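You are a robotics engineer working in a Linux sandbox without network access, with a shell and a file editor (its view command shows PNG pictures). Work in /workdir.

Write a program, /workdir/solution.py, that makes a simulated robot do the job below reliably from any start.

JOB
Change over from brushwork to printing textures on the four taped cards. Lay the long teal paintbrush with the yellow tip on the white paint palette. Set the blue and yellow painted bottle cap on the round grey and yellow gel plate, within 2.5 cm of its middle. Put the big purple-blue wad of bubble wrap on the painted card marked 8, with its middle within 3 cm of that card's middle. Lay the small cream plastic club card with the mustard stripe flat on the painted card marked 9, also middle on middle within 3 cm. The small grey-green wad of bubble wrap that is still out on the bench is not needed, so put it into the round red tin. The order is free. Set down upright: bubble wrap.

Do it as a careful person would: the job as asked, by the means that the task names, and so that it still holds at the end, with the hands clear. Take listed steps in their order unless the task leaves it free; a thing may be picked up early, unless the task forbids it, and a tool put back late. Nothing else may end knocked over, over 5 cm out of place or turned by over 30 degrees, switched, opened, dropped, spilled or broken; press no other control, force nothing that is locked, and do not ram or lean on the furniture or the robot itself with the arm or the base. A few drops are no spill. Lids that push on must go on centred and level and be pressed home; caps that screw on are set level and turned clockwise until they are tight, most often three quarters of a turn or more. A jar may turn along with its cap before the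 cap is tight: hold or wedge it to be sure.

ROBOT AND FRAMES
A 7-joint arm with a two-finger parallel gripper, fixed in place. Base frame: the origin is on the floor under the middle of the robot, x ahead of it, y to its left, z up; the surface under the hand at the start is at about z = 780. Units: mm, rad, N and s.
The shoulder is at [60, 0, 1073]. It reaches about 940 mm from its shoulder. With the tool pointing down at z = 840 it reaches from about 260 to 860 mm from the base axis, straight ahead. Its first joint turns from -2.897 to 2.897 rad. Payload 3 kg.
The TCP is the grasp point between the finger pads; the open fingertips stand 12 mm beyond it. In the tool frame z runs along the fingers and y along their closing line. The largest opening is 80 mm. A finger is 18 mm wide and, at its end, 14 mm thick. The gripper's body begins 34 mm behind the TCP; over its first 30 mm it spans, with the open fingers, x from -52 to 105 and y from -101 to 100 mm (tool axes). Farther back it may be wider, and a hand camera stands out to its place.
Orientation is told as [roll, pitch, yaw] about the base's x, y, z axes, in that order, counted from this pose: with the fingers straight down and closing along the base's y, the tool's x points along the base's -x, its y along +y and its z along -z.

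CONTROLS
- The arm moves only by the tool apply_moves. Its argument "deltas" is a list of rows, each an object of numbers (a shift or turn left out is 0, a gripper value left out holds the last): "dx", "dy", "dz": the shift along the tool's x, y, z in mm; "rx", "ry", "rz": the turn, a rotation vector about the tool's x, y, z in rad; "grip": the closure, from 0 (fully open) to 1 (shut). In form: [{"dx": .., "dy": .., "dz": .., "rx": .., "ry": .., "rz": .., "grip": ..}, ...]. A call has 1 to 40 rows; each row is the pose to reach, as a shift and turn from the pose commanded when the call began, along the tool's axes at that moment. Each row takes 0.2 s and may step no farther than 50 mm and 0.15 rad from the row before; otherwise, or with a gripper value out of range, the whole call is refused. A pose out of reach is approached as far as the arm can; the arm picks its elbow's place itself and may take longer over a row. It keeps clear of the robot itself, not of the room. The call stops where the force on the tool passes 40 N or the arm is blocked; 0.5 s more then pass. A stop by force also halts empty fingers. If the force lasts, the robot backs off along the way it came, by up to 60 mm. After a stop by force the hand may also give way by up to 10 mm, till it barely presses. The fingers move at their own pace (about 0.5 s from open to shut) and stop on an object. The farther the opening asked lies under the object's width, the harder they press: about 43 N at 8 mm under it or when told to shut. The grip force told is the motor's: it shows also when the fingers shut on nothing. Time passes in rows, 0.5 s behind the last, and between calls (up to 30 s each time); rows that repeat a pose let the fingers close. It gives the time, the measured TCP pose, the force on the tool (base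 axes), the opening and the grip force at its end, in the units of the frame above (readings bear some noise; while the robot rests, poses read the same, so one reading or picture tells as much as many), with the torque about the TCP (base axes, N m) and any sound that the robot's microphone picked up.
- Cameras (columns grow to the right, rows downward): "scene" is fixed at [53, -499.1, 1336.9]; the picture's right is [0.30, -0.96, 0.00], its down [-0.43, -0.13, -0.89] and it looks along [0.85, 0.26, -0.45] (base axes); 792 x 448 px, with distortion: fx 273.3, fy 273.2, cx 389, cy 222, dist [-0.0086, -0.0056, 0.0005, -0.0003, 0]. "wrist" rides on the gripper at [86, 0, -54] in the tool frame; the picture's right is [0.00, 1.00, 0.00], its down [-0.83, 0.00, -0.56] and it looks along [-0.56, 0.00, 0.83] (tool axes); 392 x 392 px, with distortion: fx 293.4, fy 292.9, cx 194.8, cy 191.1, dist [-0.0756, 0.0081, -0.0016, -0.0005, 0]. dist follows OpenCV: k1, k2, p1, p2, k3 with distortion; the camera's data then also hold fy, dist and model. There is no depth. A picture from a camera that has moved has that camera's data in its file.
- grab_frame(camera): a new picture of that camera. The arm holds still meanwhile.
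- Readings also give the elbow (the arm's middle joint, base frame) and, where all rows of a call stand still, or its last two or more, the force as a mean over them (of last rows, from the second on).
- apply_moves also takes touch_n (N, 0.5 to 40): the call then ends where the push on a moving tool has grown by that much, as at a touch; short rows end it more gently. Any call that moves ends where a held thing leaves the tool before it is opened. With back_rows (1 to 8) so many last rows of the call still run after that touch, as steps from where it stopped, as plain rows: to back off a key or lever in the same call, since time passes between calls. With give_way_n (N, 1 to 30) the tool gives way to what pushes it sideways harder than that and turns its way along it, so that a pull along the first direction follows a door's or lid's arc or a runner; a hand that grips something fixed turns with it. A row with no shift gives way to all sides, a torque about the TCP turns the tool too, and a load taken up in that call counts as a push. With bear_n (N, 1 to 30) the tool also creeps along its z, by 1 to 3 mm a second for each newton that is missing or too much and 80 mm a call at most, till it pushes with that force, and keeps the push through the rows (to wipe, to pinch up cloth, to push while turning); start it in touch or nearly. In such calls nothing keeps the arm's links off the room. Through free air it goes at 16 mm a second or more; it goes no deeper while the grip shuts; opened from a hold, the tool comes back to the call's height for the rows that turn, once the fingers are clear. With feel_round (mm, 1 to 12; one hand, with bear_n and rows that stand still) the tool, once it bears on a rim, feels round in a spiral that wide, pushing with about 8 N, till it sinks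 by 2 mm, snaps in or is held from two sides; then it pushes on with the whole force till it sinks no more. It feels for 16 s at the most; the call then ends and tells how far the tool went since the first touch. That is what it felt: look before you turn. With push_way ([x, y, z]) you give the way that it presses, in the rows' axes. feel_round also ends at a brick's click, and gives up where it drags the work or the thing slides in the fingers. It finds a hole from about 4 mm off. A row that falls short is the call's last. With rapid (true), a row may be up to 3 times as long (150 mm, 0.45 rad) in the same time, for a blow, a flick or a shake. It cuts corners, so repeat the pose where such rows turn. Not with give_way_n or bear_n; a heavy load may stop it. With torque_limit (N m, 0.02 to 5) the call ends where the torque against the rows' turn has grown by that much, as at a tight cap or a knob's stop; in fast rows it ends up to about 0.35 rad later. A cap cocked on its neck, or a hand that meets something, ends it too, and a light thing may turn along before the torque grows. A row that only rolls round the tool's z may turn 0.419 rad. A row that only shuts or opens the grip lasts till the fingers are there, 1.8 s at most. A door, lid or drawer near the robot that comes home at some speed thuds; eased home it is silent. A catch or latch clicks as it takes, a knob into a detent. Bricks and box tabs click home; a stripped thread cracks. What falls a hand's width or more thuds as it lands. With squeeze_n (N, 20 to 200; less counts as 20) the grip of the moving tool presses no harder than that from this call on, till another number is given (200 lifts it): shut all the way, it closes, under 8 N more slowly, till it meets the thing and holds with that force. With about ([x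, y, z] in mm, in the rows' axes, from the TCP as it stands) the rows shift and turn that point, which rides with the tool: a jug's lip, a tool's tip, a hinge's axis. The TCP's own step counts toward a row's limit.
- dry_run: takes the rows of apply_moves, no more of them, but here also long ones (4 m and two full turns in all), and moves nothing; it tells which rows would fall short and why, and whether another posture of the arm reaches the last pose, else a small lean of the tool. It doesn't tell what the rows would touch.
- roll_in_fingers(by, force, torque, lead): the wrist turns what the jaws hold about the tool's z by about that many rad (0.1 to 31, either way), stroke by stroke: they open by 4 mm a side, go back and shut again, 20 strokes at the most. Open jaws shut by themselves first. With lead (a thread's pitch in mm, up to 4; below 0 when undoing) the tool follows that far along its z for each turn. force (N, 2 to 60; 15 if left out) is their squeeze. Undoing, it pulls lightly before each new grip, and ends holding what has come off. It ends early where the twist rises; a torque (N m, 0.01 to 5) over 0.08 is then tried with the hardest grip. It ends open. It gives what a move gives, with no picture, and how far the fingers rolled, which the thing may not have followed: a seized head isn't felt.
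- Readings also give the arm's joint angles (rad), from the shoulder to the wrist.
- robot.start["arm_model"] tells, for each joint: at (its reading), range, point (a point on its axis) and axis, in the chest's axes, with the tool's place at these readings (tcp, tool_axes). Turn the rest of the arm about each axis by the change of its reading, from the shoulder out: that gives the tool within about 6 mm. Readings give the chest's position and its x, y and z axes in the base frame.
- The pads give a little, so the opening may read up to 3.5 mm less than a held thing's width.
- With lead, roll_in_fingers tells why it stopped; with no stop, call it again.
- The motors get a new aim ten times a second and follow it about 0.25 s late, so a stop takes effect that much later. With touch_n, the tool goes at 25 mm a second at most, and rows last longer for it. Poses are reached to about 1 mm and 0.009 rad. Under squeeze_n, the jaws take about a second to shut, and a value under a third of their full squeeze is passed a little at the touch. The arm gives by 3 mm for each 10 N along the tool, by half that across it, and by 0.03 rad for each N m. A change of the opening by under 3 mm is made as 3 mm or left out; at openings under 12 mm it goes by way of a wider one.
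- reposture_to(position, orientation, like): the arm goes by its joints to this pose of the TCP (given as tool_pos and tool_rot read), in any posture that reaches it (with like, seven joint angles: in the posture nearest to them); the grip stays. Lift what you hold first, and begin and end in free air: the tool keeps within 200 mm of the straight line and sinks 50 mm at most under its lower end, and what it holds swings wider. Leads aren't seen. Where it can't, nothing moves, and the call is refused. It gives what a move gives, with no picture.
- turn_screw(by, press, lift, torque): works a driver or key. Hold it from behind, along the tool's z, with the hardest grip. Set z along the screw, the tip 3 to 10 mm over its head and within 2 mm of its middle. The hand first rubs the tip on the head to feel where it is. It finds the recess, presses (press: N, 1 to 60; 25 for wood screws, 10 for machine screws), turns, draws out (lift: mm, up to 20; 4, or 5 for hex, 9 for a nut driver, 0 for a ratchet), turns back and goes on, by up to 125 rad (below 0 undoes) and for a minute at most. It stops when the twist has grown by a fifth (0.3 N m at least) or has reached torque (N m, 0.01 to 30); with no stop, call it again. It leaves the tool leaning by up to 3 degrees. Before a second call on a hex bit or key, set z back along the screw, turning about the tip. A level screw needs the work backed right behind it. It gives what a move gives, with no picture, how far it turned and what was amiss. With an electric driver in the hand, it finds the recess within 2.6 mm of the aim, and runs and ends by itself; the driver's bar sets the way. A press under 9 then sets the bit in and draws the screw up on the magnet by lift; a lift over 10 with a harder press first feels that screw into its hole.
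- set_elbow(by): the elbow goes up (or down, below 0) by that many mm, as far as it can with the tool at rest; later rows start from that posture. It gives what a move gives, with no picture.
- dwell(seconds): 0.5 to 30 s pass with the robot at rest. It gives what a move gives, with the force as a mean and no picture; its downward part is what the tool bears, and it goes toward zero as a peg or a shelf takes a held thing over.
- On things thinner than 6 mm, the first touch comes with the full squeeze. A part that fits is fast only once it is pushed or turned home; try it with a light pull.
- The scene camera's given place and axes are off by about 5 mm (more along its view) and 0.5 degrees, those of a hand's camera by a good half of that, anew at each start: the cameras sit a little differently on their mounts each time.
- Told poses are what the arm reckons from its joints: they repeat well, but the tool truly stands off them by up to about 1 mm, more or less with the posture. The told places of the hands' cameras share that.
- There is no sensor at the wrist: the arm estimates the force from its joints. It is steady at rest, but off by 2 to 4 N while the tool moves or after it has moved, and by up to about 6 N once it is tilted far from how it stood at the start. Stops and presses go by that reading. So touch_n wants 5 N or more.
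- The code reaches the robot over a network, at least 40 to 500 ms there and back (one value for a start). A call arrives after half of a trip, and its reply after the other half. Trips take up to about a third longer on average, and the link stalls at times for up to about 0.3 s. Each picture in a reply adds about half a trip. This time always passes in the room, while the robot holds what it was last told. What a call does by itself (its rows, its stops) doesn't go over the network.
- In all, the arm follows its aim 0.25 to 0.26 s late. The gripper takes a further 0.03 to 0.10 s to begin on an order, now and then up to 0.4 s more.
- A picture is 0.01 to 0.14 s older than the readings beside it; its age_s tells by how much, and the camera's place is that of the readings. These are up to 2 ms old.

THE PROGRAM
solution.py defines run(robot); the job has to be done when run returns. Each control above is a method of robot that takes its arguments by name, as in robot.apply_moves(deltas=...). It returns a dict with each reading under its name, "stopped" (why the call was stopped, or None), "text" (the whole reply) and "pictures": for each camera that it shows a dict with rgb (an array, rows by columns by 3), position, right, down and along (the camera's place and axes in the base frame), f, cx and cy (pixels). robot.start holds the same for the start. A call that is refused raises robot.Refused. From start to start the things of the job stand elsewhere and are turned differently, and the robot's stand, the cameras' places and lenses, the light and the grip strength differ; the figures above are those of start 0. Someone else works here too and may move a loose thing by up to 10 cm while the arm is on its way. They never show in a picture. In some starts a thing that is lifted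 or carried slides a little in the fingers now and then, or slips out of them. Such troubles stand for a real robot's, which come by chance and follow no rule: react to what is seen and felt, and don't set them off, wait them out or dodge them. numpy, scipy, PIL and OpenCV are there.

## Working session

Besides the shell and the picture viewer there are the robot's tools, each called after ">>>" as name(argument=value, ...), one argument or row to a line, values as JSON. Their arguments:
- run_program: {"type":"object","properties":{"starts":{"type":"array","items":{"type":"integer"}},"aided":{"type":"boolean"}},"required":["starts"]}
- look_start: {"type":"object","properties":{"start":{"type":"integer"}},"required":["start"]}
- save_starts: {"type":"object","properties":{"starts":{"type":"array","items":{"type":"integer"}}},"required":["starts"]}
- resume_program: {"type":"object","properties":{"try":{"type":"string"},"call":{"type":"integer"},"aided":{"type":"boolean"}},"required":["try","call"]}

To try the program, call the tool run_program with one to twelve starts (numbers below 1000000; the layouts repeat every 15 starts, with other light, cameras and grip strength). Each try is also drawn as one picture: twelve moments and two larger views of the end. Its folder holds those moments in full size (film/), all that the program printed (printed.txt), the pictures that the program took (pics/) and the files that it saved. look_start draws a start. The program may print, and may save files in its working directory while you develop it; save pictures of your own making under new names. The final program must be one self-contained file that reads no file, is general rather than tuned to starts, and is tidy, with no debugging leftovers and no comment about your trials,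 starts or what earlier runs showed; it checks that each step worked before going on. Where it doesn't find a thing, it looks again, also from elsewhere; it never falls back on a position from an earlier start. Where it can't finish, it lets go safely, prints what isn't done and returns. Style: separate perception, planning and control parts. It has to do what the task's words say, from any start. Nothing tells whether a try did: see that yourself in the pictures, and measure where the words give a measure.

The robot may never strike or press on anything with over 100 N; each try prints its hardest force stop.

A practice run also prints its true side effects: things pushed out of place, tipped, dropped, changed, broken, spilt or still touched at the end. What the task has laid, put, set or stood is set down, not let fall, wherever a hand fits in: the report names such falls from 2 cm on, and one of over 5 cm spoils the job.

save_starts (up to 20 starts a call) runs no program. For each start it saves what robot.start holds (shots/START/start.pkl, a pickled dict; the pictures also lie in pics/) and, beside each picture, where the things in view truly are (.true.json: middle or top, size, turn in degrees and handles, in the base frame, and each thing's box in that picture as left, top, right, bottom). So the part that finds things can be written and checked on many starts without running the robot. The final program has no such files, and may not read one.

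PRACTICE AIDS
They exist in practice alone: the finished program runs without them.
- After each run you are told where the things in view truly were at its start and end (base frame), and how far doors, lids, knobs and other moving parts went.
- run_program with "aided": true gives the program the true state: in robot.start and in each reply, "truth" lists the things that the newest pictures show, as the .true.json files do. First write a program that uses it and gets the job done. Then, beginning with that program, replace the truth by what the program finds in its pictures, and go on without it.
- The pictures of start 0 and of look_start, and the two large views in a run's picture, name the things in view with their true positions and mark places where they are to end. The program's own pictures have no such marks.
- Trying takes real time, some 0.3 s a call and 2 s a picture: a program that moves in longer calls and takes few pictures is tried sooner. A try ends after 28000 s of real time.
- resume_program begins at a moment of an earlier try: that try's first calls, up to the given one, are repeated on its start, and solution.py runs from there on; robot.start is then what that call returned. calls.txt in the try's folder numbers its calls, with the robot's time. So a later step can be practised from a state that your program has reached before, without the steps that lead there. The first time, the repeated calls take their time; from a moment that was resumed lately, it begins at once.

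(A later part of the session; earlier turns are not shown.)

```bash
cd /workdir; cat src/c_find.py src/c_wads.py
```

```text
# ======================================================================== perception: flat things

def peaks(scores, spacing, count):
    """The cells of the highest local maxima."""
    cells = np.argwhere((scores == ndimage.maximum_filter(scores, 2 * int(spacing) + 1)) & (scores > 0))
    return [tuple(cell) for cell in cells[np.argsort(-scores[tuple(cells.T)])[:count]]]


@dataclass(frozen=True)
class Patch:
    """A box or an oval of one colour, in a thing's own frame."""
    is_oval: bool
    colour: tuple
    middle: tuple
    size: tuple
    degrees: float = 0.0

    def cover(self, places, softness):
        local, half = np.abs(turned(places - self.middle, -np.radians(self.degrees))), np.array(self.size) / 2
        beyond = (np.linalg.norm(local / half, axis=-1) - 1) * half.min() if self.is_oval else (local - half).max(-1)
        return (1 - np.tanh(beyond / softness))[..., None] / 2


oval, box = functools.partial(Patch, True), functools.partial(Patch, False)


class Sketch:
    """How a thing looks from above, as patches painted over each other.

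    The grain is its finest detail, and a match with less than the least merit is something else.
    """

    def __init__(self, grain, least_merit, *patches):
        self.grain, self.least_merit, self.patches = grain, least_merit, patches
        self.half = np.max([np.abs(patch.middle) + np.array(patch.size) / 2 for patch in patches], 0)
        self.extent = np.linalg.norm(self.half)
        count = int(4 * self.extent / grain) + 8 if any(patch.middle != (0, 0) for patch in patches) else 1
        self.headings = np.arange(count) * 2 * np.pi / count

    def paint(self, places, softness):
        """The colour at places, weighted by how far the thing covers them, and that cover."""
        colour, cover = np.zeros(3), 0
        for patch in self.patches:
            part = patch.cover(places, softness)
            colour, cover = colour + part * (vivid(patch.colour) - colour), cover + part * (1 - cover)
        return colour, cover


TEAL, TAPE, PAPER, INK = (55, 95, 130), (32, 128, 220), (205, 206, 204), (42, 42, 46)
BLUE_PAINT, PALE_YELLOW, ORANGE = (58, 100, 215), (205, 198, 130), (210, 160, 45)
SKETCHES = {
    BRUSH: Sketch(
        2, 0.2, box(TEAL, (-23, 0), (154, 4)), oval(TEAL, (-5, 0), (118, 6)), box(TEAL, (32, 0), (44, 6)),
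        box((162, 152, 150), (68, 0), (28, 4.5)), oval((195, 168, 75), (90, 0), (18, 7))),
    CAP: Sketch(
        2, 0.34, oval((42, 43, 110), (0, 0), (30, 30)), oval((182, 172, 132), (-3, -3), (23, 14), -54)),
    CLUB_CARD: Sketch(
        3, 0.19, box((195, 175, 135), (0, 0), (86, 54)), box((127, 100, 28), (30.8, 0), (24.4, 54)),
        box((150, 132, 100), (-12, 13.5), (45, 5)), box((176, 156, 118), (-12, -11), (46, 22))),
    PALETTE: Sketch(
        4, 0.1, box((182, 176, 189), (0, 0), (140, 111)),
        *[oval((148, 143, 160), (along, -36), (25, 25)) for along in (-54, -27, 0, 27)],
        oval((204, 192, 22), (53, -37), (27, 23)), oval((166, 110, 21), (-50, -41), (24, 8), 35),
        oval((43, 43, 72), (-29, -42), (12, 8)), oval((74, 116, 80), (2, -42), (15, 7), 20),
        oval((31, 107, 119), (25, 33), (24, 45), 9), oval((79, 92, 102), (-3, 19), (11, 24), -20)),
    GEL_PLATE: Sketch(
        3, 0.1, oval((148, 133, 115), (0, 0), (74, 74)), oval(ORANGE, (-15, -20), (35, 21), -31),
        oval(ORANGE, (-30, -4), (9, 19)), oval((209, 204, 87), (20, -13), (21, 32), -6),
        oval((177, 152, 58), (-20, 14), (12, 19)), oval((20, 16, 39), (-1, 4), (14, 15)),
        oval((71, 60, 91), (-3, 19), (17, 11))),
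    TIN: Sketch(
        4, 0.06, oval((145, 98, 55), (0, 0), (164, 164)), oval((100, 35, 25), (0, 0), (141, 141)),
        oval((20, 12, 10), (0, 0), (137, 137)), oval((52, 42, 32), (0, 0), (90, 90))),
    CARD_8: Sketch(
        4, 0.28, box(TAPE, (0, 1), (152, 108)), box(PAPER, (0, 1), (132, 89)),
        oval(INK, (40.5, 2), (13, 12)), oval(INK, (40.5, -9), (14, 13)),
        oval(PAPER, (40.5, 3), (6, 8)), oval(PAPER, (40.5, -10), (7, 9)),
        box(PALE_YELLOW, (6, 33), (42, 15)), oval(BLUE_PAINT, (-19, 7), (65, 25), -41),
        oval(BLUE_PAINT, (13, -24), (37, 17), -24), oval(BLUE_PAINT, (-40, -24), (22, 28)),
        oval((82, 158, 220), (-22, -16), (56, 22), -25)),
    CARD_9: Sketch(
        4, 0.28, box(TAPE, (-10, -1), (130, 92), 4), box(PAPER, (0, 1), (130, 71), 4),
        oval(INK, (-22, 5), (15, 17)), oval(INK, (-20, -3), (7, 16), -30), oval(PAPER, (-22, 5), (6, 12)),
        oval((165, 185, 210), (48, -37), (60, 22), 27), box(PALE_YELLOW, (-28, -28), (70, 15), 6),
        oval(BLUE_PAINT, (38, -13), (42, 25), 24), oval((75, 115, 155), (9, -10), (50, 15), 33),
        oval(BLUE_PAINT, (-32, -12), (18, 8), 25)),
}
DIMMEST, BRIGHTEST = 0.45, 1.8
IN_PLACE = 12.0


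def sweep(sketch, images):
    """How well the sketch matches at each cell of some level images, and at which heading."""
    size = images.shape[1:3]
    planes = np.concatenate([images, images.sum(3, keepdims=True), (images ** 2).sum(3, keepdims=True)], 3)
    spectra = fft.rfft2(np.moveaxis(planes, 3, 0))
    radius = int(sketch.extent / sketch.grain) + 1
    places = Grid.around((0, 0), radius * sketch.grain, sketch.grain).places()
    best, best_heading = np.zeros(images.shape[:3], np.float32), np.zeros(images.shape[:3])
    for heading in sketch.headings:
        colour, cover = sketch.paint(turned(places, -heading), 0.7 * sketch.grain)
        colour, weight = colour / (cover + 1e-6), cover ** 4
        mean = (colour * weight).sum((0, 1)) / weight.sum()
        pattern = float(np.sum(weight * (colour - mean) ** 2))
        colour -= mean.mean()
        power = float(np.sum(weight * colour ** 2))
        kernels = np.moveaxis(np.dstack([weight * colour, weight]), 2, 0).astype(np.float32)
        kernels = fft.rfft2(kernels, size).conj()[:, None]
        cross = fft.irfft2((spectra[:3] * kernels[:3]).sum(0), size)
        sums, squares = fft.irfft2(spectra[3:] * kernels[3], size)
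        gain = np.clip(cross / power, DIMMEST, BRIGHTEST)
        misfit = squares - sums ** 2 / float(3 * weight.sum()) - gain * (2 * cross - gain * power)
        score = 1 / (1 + np.abs(misfit) / (gain ** 2 * pattern))
        score -= 0.6 * np.array([cv2.blur(plane, (9, 9)) for plane in score])
        best_heading[score > best] = heading
        best = np.maximum(best, score)
    return np.roll(best, radius, (1, 2)), np.roll(best_heading, radius, (1, 2))


class SketchFit:
    """Compares a sketch, laid at a pose (x, y, z of its face, heading), with pictures."""

    def __init__(self, sketch):
        self.step = max(1.0, 0.5 * sketch.grain)
        self.leeway = np.diag([4, 4, 0, 4 / sketch.extent * (len(sketch.headings) > 1)])[[0, 1, 3]]
        self.places = Grid(-sketch.half - 7, sketch.half + 7, self.step).places()
        self.colour, self.cover = sketch.paint(self.places, 1.3 * self.step)
        self.inside = self.cover[..., 0] > 0.04
        self.veils = (self.cover * np.dstack([self.places, np.ones(self.inside.shape)]))[:, :, None] * np.ones((3, 1))

    def parts(self, view, pose):
        """Where the picture shows the thing, its own colours there, and those that it hides."""
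        points = np.dstack([turned(self.places, pose[3]), np.zeros(self.inside.shape)]) + pose[:3]
        values, seen = view.sample(points, view.vivid)
        margin = np.dstack([values, values ** 2, np.ones_like(values[..., 0])]) * (seen & ~self.inside)[..., None]
        margin = cv2.GaussianBlur(margin, (0, 0), 3.5 / self.step) + 1e-4 * margin.mean((0, 1)) + 1e-9
        mean = margin[..., :3] / margin[..., 6:]
        spread = np.sqrt(np.abs(margin[..., 3:6] / margin[..., 6:] - mean ** 2))
        behind, used = np.clip(values, mean - spread, mean + spread), seen & self.inside
        return used, (values - (1 - self.cover) * behind)[used], (self.cover * behind)[used]

    def unveiled(self, used, colours):
        """Colours less the even or sloping grey that glare or shade may have laid over them."""
        veils = self.veils[used].reshape(-1, 3)
        amounts = np.linalg.solve(veils.T @ veils + 1e-3 * np.eye(3), veils.T @ colours.ravel())
        return colours - (veils @ amounts).reshape(-1, 3)

    def misfit(self, used, own):
        colour, own = self.unveiled(used, self.colour[used]), self.unveiled(used, own)
        return own - colour * np.clip(np.sum(own * colour) / (np.sum(colour ** 2) + 1e-9), DIMMEST, BRIGHTEST)

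    def refined(self, view, pose):
        """The nearby pose, at the same height, that fits a picture best."""
        def misfits(change):
            used, own, _ = self.parts(view, pose + change @ self.leeway)
            misfit = np.zeros(self.colour.shape)
            misfit[used] = self.misfit(used, own)
            return np.append(np.arcsinh(misfit / 40), change)

        change = np.zeros(3)
        for probe in (0.4, 0.3, 0.2, 0.15, 0.1, 0.1):
            slopes = np.array([misfits(change + probe * way) - misfits(change - probe * way) for way in np.eye(3)])
            change -= 2.6 * probe * np.linalg.solve(slopes @ slopes.T, slopes @ misfits(change))
        return pose + change @ self.leeway

    def score(self, view, pose):
        """The share that the sketch explains, of what neither the background nor one plain colour does."""
        used, own, hidden = self.parts(view, pose)
        cover = self.cover[used]
        if cover.sum() < 0.6 * self.cover.sum():
            return 0.0
        plain = self.unveiled(used, own - cover * np.sum(own * cover, 0) / np.sum(cover ** 2))
        return 1 - np.sum(self.misfit(used, own) ** 2) / (min(np.sum((own - hidden) ** 2), np.sum(plain ** 2)) + 1e-9)


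def sketch_candidates(sketch, views, middle, reach, z):
    """The poses at which the pictures, each on its own, are most like the sketch."""
    cells = fft.next_fast_len(int(2 * min(reach + sketch.extent, 290) / sketch.grain), real=True)
    grids = [Grid.around(middle if reach < 200 else view.target(z), (cells - 1) * sketch.grain / 2, sketch.grain)
             for view in views]
    samples = [view.sample(grid.points(z), view.vivid) for view, grid in zip(views, grids)]
    scores, headings = sweep(sketch, np.array([values for values, _ in samples]))
    found = []
    for view, grid, (_, seen), score, heading in zip(views, grids, samples, scores, headings):
        for cell in peaks(score * seen * (apart(grid.places(), middle) < reach), 12 / sketch.grain, 3):
            found.append((score[cell], view, np.array([*grid.place(cell), z, heading[cell]])))
    return sorted(found, key=lambda candidate: -candidate[0])[:12]


def crossing(views, poses):
    """The one pose that pictures agree on: where their lines of sight to it cross."""
    poses = np.array(poses)
    rays = unit(poses[:, :3] - [view.place for view in views])
    across = np.eye(3) - rays[:, :, None] * rays[:, None]
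    weak = np.diag([0, 0, 0.002])
    place = np.linalg.solve(across.sum(0) + weak, np.einsum("nij,nj->i", across, poses[:, :3]) + weak @ poses[0, :3])
    return np.append(place, poses[0, 3] + np.median(wrapped(poses[:, 3] - poses[0, 3])))


def agreed(fit, views, pose):
    """The pose fitted to all pictures that show the thing about as well as the best one."""
    for _ in range(2):
        poses = [fit.refined(view, pose) for view in views]
        scores = np.array([fit.score(view, pose) for view, pose in zip(views, poses)])
        good = np.flatnonzero(scores >= scores.max() - 0.15)
        pose = crossing([views[i] for i in good], [poses[i] for i in good])
    return pose


def convincing(matches, least_merit, last):
    """The best match that is good enough; where the thing was last seen, a fainter one will do."""
    for merit, thing in sorted(matches, key=lambda match: -match[0]):
        if merit > least_merit * (0.3 if last and apart(thing.foot, last.foot) < IN_PLACE else 1):
            return thing
    return None


def find_flat(kind, look, middle, reach, last):
    """The best match of a kind's sketch in any one picture, then fitted to all pictures that agree."""
    sketch = SKETCHES[kind]
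    fit, matches = SketchFit(sketch), []
    for likeness, view, pose in sketch_candidates(sketch, look.views, middle, reach, middle[2] + kind.height):
        pose = fit.refined(view, pose)
        matches.append((likeness * fit.score(view, pose), Thing(kind, pose[:3] - kind.height * UP, pose[3])))
    thing = convincing(matches, sketch.least_merit, last)
    if thing is None:
        return None
    pose = agreed(fit, look.best_views(thing.top) or look.views, np.append(thing.top, thing.heading))
    foot = pose[:3] - kind.height * UP
    if foot[2] < look.level + 7 and kind is not CLUB_CARD:
        foot[2] = look.level
    return Thing(kind, foot, pose[3])


def find_support(card, view, level):
    """How far along a raised club card the teal roll lies that shows under it in a slanted picture."""
    across = level_way(card.heading + np.pi / 2)
    across *= np.sign((view.place - card.foot) @ across)
    along = np.arange(-42, 43, 2.0)
    points = card.foot + along[:, None, None] * level_way(card.heading) + np.arange(6, 26, 2.0)[:, None] * across
    points[..., 2] = level
    rgb = view.sample(points, view.rgb)[0]
    teal = ndimage.gaussian_filter1d((rgb[..., 1] - rgb[..., 0]).max(1), 4)
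    return along[teal.argmax()] if abs(along[teal.argmax()]) < 22 else 0.0


# ======================================================================== perception: wads

TIN_INSIDE = (44, 33, 22)
LEAST_WAD_LIKENESS = 0.32


class Backdrop:
    """The bench from above without its loose things: the painted mat, and bare wood all round it."""

    def __init__(self, look):
        self.grid = Grid.around(BENCH_MIDDLE, BENCH_REACH, 2.0)
        mosaic, seen = look.mosaic(self.grid, look.level)
        covered = seen & (unlike(hue(cv2.GaussianBlur(mosaic, (0, 0), 5)), hue(WOOD)) > 0.2)
        core = ndimage.distance_transform_edt(ndimage.binary_fill_holes(covered)) * self.grid.step > 125
        mat = ndimage.distance_transform_edt(~core) * self.grid.step < 135
        self.rgb = np.where((mat & seen)[..., None], mosaic, WOOD).astype(np.float32)
        self.level = look.level

    def at(self, places):
        cells = self.grid.cell(places)[..., ::-1].astype(np.float32)
        return cv2.remap(self.rgb, cells, None, cv2.INTER_LINEAR, borderValue=tuple(WOOD))

    def clutter(self, look, thing):
        """Points on the low things that lie round a thing, which only their colour tells from the bench."""
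        grid = Grid.around(thing.foot, 70, 2.0)
        other = unlike(hue(look.mosaic(grid, self.level + 5)[0]), hue(self.at(grid.places()))) > 0.3
        return grid.points(self.level + 10)[other & (thing.beyond(grid.places()) > 5)]

    def behind(self, view, tin):
        """The picture as it would be without the loose things, and which of its pixels look into the tin."""
        rgb = self.at(view.places_seen(self.level))
        in_tin = tin.beyond(view.places_seen(tin.top[2])) < 0 if tin else np.zeros(view.clear.shape, bool)
        rgb[in_tin] = TIN_INSIDE
        return rgb, in_tin


def tin_contents(look, tin):
    """Points on what already stands in the tin, which is all bluer than the tin's inside."""
    grid = Grid.around(tin.foot, tin.kind.width / 2, 2.0)
    points = grid.points(tin.foot[2] + 30)
    rgb = look.views[0].sample(points, look.views[0].rgb)[0]
    return points[(hue(cv2.GaussianBlur(rgb, (0, 0), 1))[..., 1] > -0.03) & (tin.beyond(points) < -15)]


def rim_shift(tin, view):
    """How far from where the tin stood a picture shows its red rim."""
    grid = Grid.around(tin.foot, tin.kind.width, 2.0)
    redness = hue(view.sample(grid.points(tin.top[2]), view.rgb)[0])[..., 0]
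    beyond = tin.beyond(grid.places())
    scores = cv2.filter2D(np.clip(redness, 0.3, 0.7), -1, 1.0 * (np.abs(beyond + 1) < 2) - (np.abs(beyond + 7) < 2))
    return apart(grid.place(np.unravel_index(scores.argmax(), grid.shape)), tin.foot)


class WadModel:
    """A wad: a film that tints what is behind it, shaped like a bullet with the given (height, radius) pairs."""

    def __init__(self, tint, outline, lying_tilt, lying_height):
        self.tint, self.middle_height = np.array(tint, np.float32), outline[-1][0] / 2
        self.standing = np.array([radius * level_way(heading) + height * UP for height, radius in outline
                                  for heading in np.radians(np.arange(0, 360, 20))])
        tipped = Rotation.from_euler("y", lying_tilt).apply(self.standing - self.middle_height * UP)
        self.lying = tipped + lying_height * UP

    def hull(self, wad):
        points = self.lying if wad.toppled else self.standing
        return wad.foot + np.column_stack([turned(points[:, :2], wad.heading), points[:, 2]])


WADS = {BIG_WAD: WadModel((56, 60, 109), ((0, 29), (20, 30), (40, 26), (60, 20), (78, 8), (86, 0)), 1.83, 26.5),
        SMALL_WAD: WadModel((41, 60, 64), ((0, 15), (30, 15.5), (55, 14), (66, 8), (74, 0)), 1.65, 15.0)}
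EDGE_NORMALS = np.array([level_way(heading)[:2] for heading in np.radians(np.arange(0, 360, 15))], np.float32).T


class Silhouette:
    """For each pixel of a picture, how much it looks like a wad and how much like the backdrop."""

    def __init__(self, model, view, behind, in_tin):
        seen, behind = hue(cv2.GaussianBlur(view.rgb, (0, 0), 1.2)), cv2.GaussianBlur(behind, (0, 0), 1.4)
        through = model.tint + 0.25 * behind
        wad = np.exp(-0.5 * (unlike(seen, hue(through)) / 0.12) ** 2)
        bare = np.exp(-0.5 * (unlike(seen, hue(behind)) / 0.12) ** 2)
        lightness = view.rgb[..., 1] / (behind[..., 1] + 8)
        light = (cv2.blur(bare * lightness, (91, 91)) + 0.01) / (cv2.blur(bare, (91, 91)) + 0.01)
        wad *= np.clip(5 * view.rgb[..., 1] / (light * through[..., 1]) - 2.2, 0, 1)
        bare = np.maximum(bare, 0.25 * in_tin)
        self.shares = np.dstack([wad, bare]) / (wad + bare + 0.05)[..., None]
        self.model, self.view = model, view
        warmth = hue(view.rgb) @ np.float32([1, -1])
        self.mottle = np.abs(warmth - cv2.GaussianBlur(warmth, (0, 0), 2.5))

    def blobs(self, level, middle, reach):
        """Places where a patch of a wad's colour and size stands out from the backdrop."""
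        z = level + self.model.middle_height
        grid = Grid.around(self.view.target(z), 280, 4.0)
        shares, seen = self.view.sample(grid.points(z), self.shares)
        shares, radius = shares * seen[..., None], self.model.standing[:, 0].max() / grid.step
        score = (cv2.GaussianBlur(shares[..., 0], (0, 0), 0.6 * radius)
                 * cv2.GaussianBlur(shares[..., 1], (0, 0), 1.5 * radius))
        cells = peaks(score * (apart(grid.places(), middle) < reach), 2 * radius, 3)
        return [(score[cell], np.append(grid.place(cell), level)) for cell in cells]

    def outlined(self, wad):
        """The window of the picture round a wad, and how far its pixels lie outside the wad's outline."""
        corners = self.view.project(self.model.hull(wad)).astype(np.float32)
        low, high = np.clip([corners.min(0) - 14, corners.max(0) + 14], 0, self.view.clear.shape[::-1]).astype(int)
        window = np.s_[low[1]:high[1], low[0]:high[0]]
        pixels = np.moveaxis(np.mgrid[window][::-1], 0, -1).astype(np.float32)
        return window, (pixels @ EDGE_NORMALS - (corners @ EDGE_NORMALS).max(0)).max(-1)

    def overlap(self, wad):
        """The overlap of a wad's outline with the patch of its colour, as a share of the two together."""
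        window, beyond = self.outlined(wad)
        inside, near = np.clip([0.5 - beyond / 2, 2 - beyond / 7], 0, 1) * self.view.clear[window]
        wad, bare = np.moveaxis(self.shares[window], -1, 0)
        return np.sum(inside * wad) / (np.sum(inside + (near - inside) * (0.3 + 0.7 * wad - 0.3 * bare)) + 1)

    def likeness(self, wad):
        """The overlap, less where the patch is not mottled as bubbles are or does not stand free."""
        window, beyond = self.outlined(wad)
        core, round_it = beyond < -2, np.abs(beyond - 7) < 5
        if not (core.any() and round_it.any()):
            return 0.0
        mottled = min(np.median(self.mottle[window][core]) / 0.04, 1) ** 2
        return self.overlap(wad) * mottled * self.shares[window][round_it, 1].mean()


def fitted_wad(guesses, silhouettes):
    """The wad, near one of the guesses, whose outline fits the pictures best."""
    def changed(guess, change):
        return replace(guess, foot=guess.foot + np.append(change[:2], 0), heading=guess.heading + change[2:].sum() / 25)

    def misfit(change, guess):
        return -np.mean([silhouette.overlap(changed(guess, change)) for silhouette in silhouettes])

    fits = []
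    for guess in guesses:
        count = 3 if guess.toppled else 2
        fit = optimize.minimize(misfit, np.zeros(count), (guess,), "Nelder-Mead", options={
            "initial_simplex": np.vstack([np.zeros(count), 6 * np.eye(count)]), "xatol": 0.5, "fatol": 0.01})
        fits.append((fit.fun, changed(guess, fit.x)))
    return min(fits, key=lambda fit: fit[0])[1]


def find_wad(kind, look, middle, reach, last, backdrop, tin):
    """The patch most like a wad, fitted as a standing or a toppled one; one picture can't tell which."""
    silhouettes = {view: Silhouette(WADS[kind], view, *backdrop.behind(view, tin)) for view in look.views}
    blobs = [blob for silhouette in silhouettes.values() for blob in silhouette.blobs(look.level, middle, reach)]
    spots, matches = [], []
    for _, foot in sorted(blobs, key=lambda blob: -blob[0]):
        showing = [silhouettes[view] for view in look.best_views(foot + 30 * UP)]
        if showing and len(spots) < 5 and all(apart(foot, spot) > 35 for spot in spots):
            spots.append(foot)
            lying = fitted_wad([Thing(kind, foot, heading, True) for heading in ALL_ROUND[::4]], showing[:1])
            guesses = [Thing(kind, foot), lying]
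            if last and len(look.views) == 1:
                guesses = [guess for guess in guesses if guess.toppled == last.toppled]
            wad = fitted_wad(guesses, showing)
            matches.append((np.mean([silhouette.likeness(wad) for silhouette in showing]), wad))
    return convincing(matches, LEAST_WAD_LIKENESS, last)
```

```bash
cd /workdir; cat src/d_plan.py src/e_arm.py
```

```text
# ======================================================================== planning

STRETCHED_ELBOW = 0.5
LOWEST_TRAVEL, HIGHEST_TRAVEL = 170.0, 250.0
HAND_BOXES = (((-19, 19), (-101, 101), (-55, -34)), ((-28, 28), (-102, 102), (-112, -55)),
              ((-52, -28), (-18, 18), (-85, -44)), ((72, 113), (-16, 16), (-85, -45)),
              ((25, 75), (-8, 8), (-100, -68)), ((0, 70), (-70, 0), (-140, -104)),
              ((-45, 45), (-45, 45), (-200, -104)))


class Kinematics:
    """Forward and inverse kinematics from the arm model that the robot reports."""

    def __init__(self, start):
        model = start["arm_model"]
        chest, axes = np.array(start["chest position"]), np.array(start["chest axes"]).T
        self.zero = np.array(model["at"])
        self.low, self.high = np.array(model["range"]).T
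        self.points = chest + np.array(model["point"]) @ axes.T
        self.axes = unit(np.array(model["axis"]) @ axes.T)
        self.tcp = chest + axes @ np.array(model["tcp"])
        self.tool = Rotation.from_matrix(axes @ np.array(model["tool_axes"]).T).as_matrix()
        self.shoulder = self.points[1]

    def forward(self, joints):
        """Tool places and turns, and the joints' points and axes, for rows of joint angles."""
        turn = np.tile(np.eye(3), (len(joints), 1, 1))
        shift = np.zeros((len(joints), 3))
        points, axes = [], []
        for point, axis, angle in zip(self.points, self.axes, (joints - self.zero).T):
            points.append(turn @ point + shift)
            axes.append(turn @ axis)
            turn = turn @ Rotation.from_rotvec(np.outer(angle, axis)).as_matrix()
            shift = points[-1] - turn @ point
        return turn @ self.tcp + shift, turn @ self.tool, np.stack(points, 1), np.stack(axes, 1)

    def natural(self, places, turns):
        """Elbow-up postures that face the given poses."""
        bearing = np.arctan2(places[:, 1] - self.shoulder[1], places[:, 0] - self.shoulder[0])
        roll = bearing - np.arctan2(-turns[:, 0, 1], turns[:, 1, 1])
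        middle = (self.low[6] + self.high[6]) / 2
        joints = np.tile([0.0, 0.3, 0.0, 2.0, 0.0, 1.0, 0.0], (len(places), 1))
        joints[:, 0], joints[:, 6] = bearing, middle + wrapped(roll - middle)
        return joints

    def inverse(self, places, turns, seeds=None):
        """Joint angles for many poses, and the room (rad) they leave; the room is -1 out of reach."""
        joints = self.natural(places, turns) if seeds is None else seeds.copy()
        for step in range(60):
            at, facing, points, axes = self.forward(joints)
            twist = Rotation.from_matrix(turns @ facing.transpose(0, 2, 1)).as_rotvec()
            error = np.hstack([(places - at) / 400, twist])
            jacobian = np.concatenate([np.cross(axes, at[:, None] - points) / 400, axes], 2)
            solver = jacobian @ np.linalg.inv(jacobian.transpose(0, 2, 1) @ jacobian + 2e-4 * np.eye(6))
            wish = (np.maximum(self.low + 0.35 - joints, 0) - np.maximum(joints - self.high + 0.35, 0))
            wish[:, 2] -= 0.15 * joints[:, 2]
            wish *= 0.5 * (step < 45)
            error_left = error - np.einsum("nji,nj->ni", jacobian, wish)
            change = wish + np.einsum("nji,ni->nj", solver, error_left)
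            change *= np.minimum(1, 0.3 / (np.abs(change).max(1, keepdims=True) + 1e-9))
            joints = np.clip(joints + change, self.low, self.high)
            joints[:, 3] = np.maximum(joints[:, 3], STRETCHED_ELBOW)
        room = np.minimum(joints - self.low, self.high - joints).min(1)
        room = np.minimum(room, joints[:, 3] - STRETCHED_ELBOW)
        return joints, np.where(np.abs(error).max(1) < 0.002, room, -1.0)

    def postures(self, poses, seeds=None):
        return self.inverse(np.array([pose.place for pose in poses]), np.array([pose.turn for pose in poses]), seeds)


def overhead(kinematics, pose, level):
    """The pose and posture over a pose from which the arm can travel, as high as it reaches well."""
    poses = [pose.at_height(max(pose.place[2], level + z)) for z in np.linspace(HIGHEST_TRAVEL, LOWEST_TRAVEL, 5)]
    postures, room = kinematics.postures(poses)
    choice = np.minimum(room, 0.2).argmax()
    return poses[choice], postures[choice]


def viewpoint(kinematics, joints, target, distance, slant=0.0, yaws=ALL_ROUND):
    """A pose in easy reach from which the hand camera looks at the target, leaning by about slant."""
    options = list(itertools.product(yaws, np.radians(np.arange(0, 50, 8))))
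    turns = [hand_turn(yaw, CAMERA_TILT - lean) for yaw, lean in options]
    poses = [Pose(target - turn @ (distance * CAMERA_AXES[:, 2] + CAMERA_PLACE), turn) for turn in turns]
    postures, room = kinematics.postures(poses)
    cost = (np.abs(np.array(options)[:, 1] - slant) + 0.06 * np.abs(postures - joints).max(1)
            + 3 * np.maximum(0.35 - room, 0))
    return poses[cost.argmin()]


def box_points(boxes, spacing):
    """Points on the faces of boxes."""
    points = []
    for box in boxes:
        ticks = [np.linspace(low, high, int((high - low) / spacing) + 2) for low, high in box]
        lattice = np.array(list(itertools.product(*ticks)))
        points.append(lattice[(np.isclose(lattice[..., None], box)).any((1, 2))])
    return np.vstack(points)


def finger_points(opening):
    inner = opening / 2
    one = box_points((((-9, 9), (inner, inner + FINGER_THICKNESS), (-6, FINGERTIP)),
                      ((-10, 10), (inner, inner + 26), (-34, -6))), 6)
    return np.vstack([one, one * [1, -1, 1]])


class Surroundings:
    """The distance to what stands on the bench near a place."""

    def __init__(self, grid, level, points, things):
        self.grid, self.level = grid, level
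        tops = np.full(grid.shape, level)
        cells = np.round(grid.cell(points)).astype(int)
        inside = ((cells >= 0) & (cells < grid.shape)).all(1)
        np.maximum.at(tops, tuple(cells[inside].T), points[inside, 2])
        for thing in things:
            beyond = thing.beyond(grid.places())
            covered = np.abs(beyond + 2) < 3 if thing.kind is TIN else beyond < 1
            tops[covered] = np.maximum(tops[covered], thing.top[2])
        solid = level + grid.step * np.arange(80) < tops[..., None]
        solid[0, 0, 0] = True
        self.gaps = (ndimage.distance_transform_edt(~solid) - ndimage.distance_transform_edt(solid)) * grid.step

    def gap(self, points):
        cells = np.concatenate([self.grid.cell(points), (points[..., 2:] - self.level) / self.grid.step], -1)
        return ndimage.map_coordinates(self.gaps, np.moveaxis(cells, -1, 0), order=1, mode="nearest")


@dataclass
class Option:
    """One way to take or to put a thing. Two options go together when they have the same hold."""
    poses: list
    hold: float
    cost: float = 0.0
    safety: float = 0.0

    @property
    def merit(self):
        return np.sqrt(self.safety) - self.cost


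def feasible(options, kinematics, surroundings, opening):
    """The options that can be done, with their safety: 1 with ample room for hand, fingers and joints."""
    places = np.array([[pose.place for pose in option.poses] for option in options])
    turns = np.array([[pose.turn for pose in option.poses] for option in options])

    def spread(points):
        return np.einsum("nkij,pj->nkpi", turns, points) + places[:, :, None]

    body, fingers = spread(box_points(HAND_BOXES, 14)), spread(finger_points(opening))
    finger_room = (surroundings.gap(fingers) + 3) / 15
    tips = fingers[..., 2] < surroundings.level + 22
    margins = [(surroundings.gap(body).min((1, 2)) - 3) / 22,
               (body[..., 2].min((1, 2)) - surroundings.level - 1) / 3,
               np.where(tips, np.maximum(finger_room, 0.1 + finger_room / 10), finger_room).min((1, 2))]
    safety = np.minimum(np.min(margins, 0), 1)
    above = places[:, -1] * [1, 1, 0] + (surroundings.level + LOWEST_TRAVEL) * UP
    for place, turn in ((places[:, 0], turns[:, 0]), (above, turns[:, -1])):
        hopeful = safety > 0
        if hopeful.any():
            room = kinematics.inverse(place[hopeful], turn[hopeful])[1]
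            safety[hopeful] = np.minimum(safety[hopeful], np.where(room > 0.04, 0.4 + 2.5 * room, 0))
    for option, value in zip(options, safety):
        option.safety = value
    return [option for option in options if option.safety > 0]


def best(options):
    if not options:
        raise Trouble("there is no room for the hand")
    return max(options, key=lambda option: option.merit)


def best_pair(takes, puts):
    """The take and the put with one hold of which the worse is best."""
    holds = {option.hold for option in takes} & {option.hold for option in puts}
    if not holds:
        raise Trouble("there is no room for the hand")
    pairs = [[best([option for option in options if option.hold == hold]) for options in (takes, puts)]
             for hold in sorted(holds)]
    return max(pairs, key=lambda pair: 3 * min(pair[0].merit, pair[1].merit) + pair[0].merit + pair[1].merit)


def fingertips_on(place, turn):
    """The pose over a place in which the lowest corner of the fingertips is level with it."""
    return Pose(place + (9 * abs(turn[2, 0]) - FINGERTIP * turn[2, 2]) * UP, turn)


def spots_around(middle, radii):
    """The middle and rings of places round it, each with its distance from the middle."""
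    rings = [(middle + radius * level_way(heading), radius) for radius in radii for heading in ALL_ROUND[::4]]
    return [(middle, 0)] + rings


def leaning_hand(edge, outward, lean, side, opening, depth):
    """The hand leans outward, and a card's edge lies on its lower pad, depth up from the tip."""
    along = -outward * np.sin(lean) - UP * np.cos(lean)
    lower = outward * np.cos(lean) - UP * np.sin(lean)
    turn = np.column_stack([np.cross(side * lower, along), side * lower, along])
    return Pose(edge + (depth - FINGERTIP) * along - opening / 2 * lower, turn)


def pitches(low, high):
    return np.radians(np.arange(low, high + 1, 8))


def pinches(place, yaws, tilts, cost=0.0):
    """Options with the fingertips just over the surface at a place."""
    return [Option([fingertips_on(place + 2 * UP, hand_turn(yaw, pitch))], pitch, cost + 0.3 * abs(pitch))
            for yaw, pitch in itertools.product(yaws, tilts)]


def clasps(place, tilts, cost=0.0, yaws=ALL_ROUND):
    """Options with the TCP at a place."""
    return [Option([Pose(place, hand_turn(yaw, pitch))], pitch, cost + 0.5 * abs(pitch))
            for yaw, pitch in itertools.product(yaws, tilts)]


WEDGE_LEAN = np.radians(28)
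WEDGE_OPENING = 22.5
WEDGE_DEPTH = 10.0
CARD_DEPTH = 16.0
SLIDE_OPENING = 24.0


def wedge_poses(card, outward, side, push):
    """The way to take a card by its faces: beside its end, pushing round its end, and up about its far end."""
    length = card.kind.length
    far_end = card.foot - (length / 2 + push) * outward
    wedged = leaning_hand(far_end + length * outward, outward, WEDGE_LEAN, side, WEDGE_OPENING, WEDGE_DEPTH)
    poses = [wedged.shifted((8 + push) * outward), wedged]
    for rise in (3, 12, 22, 32, 42, 52, 61):
        inward = max(length - np.sqrt(length ** 2 - (rise + 16) ** 2) - 9, -1.0)
        poses.append(wedged.shifted(rise * UP - inward * outward))
    return poses


def laying_poses(middle, outward, side, depth=CARD_DEPTH):
    """The way to lay a card: far end down, near end lowered on the lower pad, and out from under it."""
    length = CLUB_CARD.length
    far_end = middle - (length / 2 - 9) * outward

    def stage(slope, lean, opening, depth):
        edge = far_end + length * (outward * np.cos(np.radians(slope)) + UP * np.sin(np.radians(slope)))
        return leaning_hand(edge, outward, np.radians(lean), side, opening, depth)

    poses = [stage(50, 40, 0, depth)]
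    poses += [stage(slope, np.interp(slope, [13, 42], [30, 40]), SLIDE_OPENING, np.interp(slope, [13, 42], [10, depth]))
              for slope in (42, 34, 26, 19, 13)]
    return poses + [poses[-1].shifted(20 * outward)]


# ======================================================================== control


class Dropped(Trouble):
    """The held thing has left the fingers."""


class Refusal(Trouble):
    """The robot would not make a move."""


class Arm:
    """Moves the robot and keeps its newest readings."""

    def __init__(self, robot):
        self.robot, self.readings = robot, robot.start
        self.kinematics = Kinematics(robot.start)
        self.level = ROUGH_LEVEL
        self.loaded = False

    @property
    def pose(self):
        return Pose(np.array(self.readings["tool_pos"], float), hand_turn(*self.readings["tool_rot"][::-1]))

    @property
    def joints(self):
        return np.array(self.readings["joint angles"], float)

    @property
    def opening(self):
        return self.readings["width"]

    def call(self, control, **arguments):
        """Runs a control and tells whether it ended at a touch; other stops are troubles."""
        try:
            self.readings = control(**arguments)
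        except self.robot.Refused as refusal:
            raise Refusal(f"a move was refused: {refusal}") from None
        stop = self.readings["stopped"] or ""
        if "left the tool" in stop and self.loaded:
            self.loaded = False
            raise Dropped("it slipped out of the fingers")
        if not stop or "left the tool" in stop:
            return False
        if "touch_n" in arguments and ("as much as was asked" in stop or "passed its limit" in stop):
            return True
        raise Trouble(f"the arm was stopped: {stop}")

    def row(self, pose):
        now = self.pose
        shift = now.turn.T @ (pose.place - now.place)
        twist = Rotation.from_matrix(now.turn.T @ pose.turn).as_rotvec()
        return dict(zip(("dx", "dy", "dz", "rx", "ry", "rz"), map(float, (*shift, *twist))))

    def follow(self, *poses, step=40.0, **options):
        """Goes through the poses in straight steps, and tells whether a touch ended the way."""
        way, last = [], self.pose
        for pose in poses:
            shift, twist = pose.place - last.place, Rotation.from_matrix(last.turn.T @ pose.turn).as_rotvec()
            count = int(max(np.linalg.norm(shift) / step, np.linalg.norm(twist) / 0.13)) + 1
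            way += [Pose(last.place + part * shift, last.turn @ Rotation.from_rotvec(part * twist).as_matrix())
                    for part in np.arange(1, count + 1) / count]
            last = pose
        return any(self.call(self.robot.apply_moves, deltas=[self.row(pose) for pose in way[first:first + 40]],
                             **options) for first in range(0, len(way), 40))

    def shift(self, shift, **options):
        return self.follow(self.pose.shifted(shift), **options)

    def feel_down(self, pose, beyond, force=6.0):
        """Goes straight down to the pose and up to beyond past it; tells how far over it a touch came."""
        touched = (self.follow(pose.shifted(8 * UP), step=5, touch_n=force + 2)
                   or self.follow(pose.shifted(-beyond * UP), step=0.8, touch_n=force))
        return self.pose.place[2] - pose.place[2] if touched else None

    def open_to(self, opening, **options):
        closure = float(np.clip(1 - opening / WIDE_OPEN, 0, 1))
        self.call(self.robot.apply_moves, deltas=[{"grip": closure}] * 2, **options)

    def shut(self, force):
        self.open_to(0.0, squeeze_n=force)

    def let_go(self, opening):
        self.loaded = False
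        self.open_to(opening)

    def rise(self):
        above = overhead(self.kinematics, self.pose, self.level)[0]
        if above.place[2] > self.pose.place[2] + 5:
            self.follow(above, step=25 if self.loaded else 45)

    def swing(self, pose, posture):
        """Goes by the joints to a pose in free air, in two halves if the robot finds no direct way."""
        try:
            self.reposture(pose, posture)
        except Refusal:
            halfway = (self.joints + posture) / 2
            places, turns = self.kinematics.forward(halfway[None])[:2]
            self.reposture(*overhead(self.kinematics, Pose(places[0], turns[0]), self.level))
            self.reposture(pose, posture)

    def reposture(self, pose, posture):
        angles = Rotation.from_matrix(pose.turn @ TOOL_DOWN).as_euler("xyz")
        self.call(self.robot.reposture_to, position=pose.place.tolist(), orientation=angles.tolist(),
                  like=posture.tolist())

    def travel(self, pose):
        """Goes up, over everything on the bench and straight down to the pose."""
        above, posture = overhead(self.kinematics, pose, self.level)
        self.rise()
        self.swing(above, posture)
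        if above.place[2] > pose.place[2]:
            self.follow(pose, step=25 if self.loaded else 40)

    def picture(self):
        return View(self.robot.grab_frame(camera="wrist")["pictures"]["wrist"], self.opening)
```

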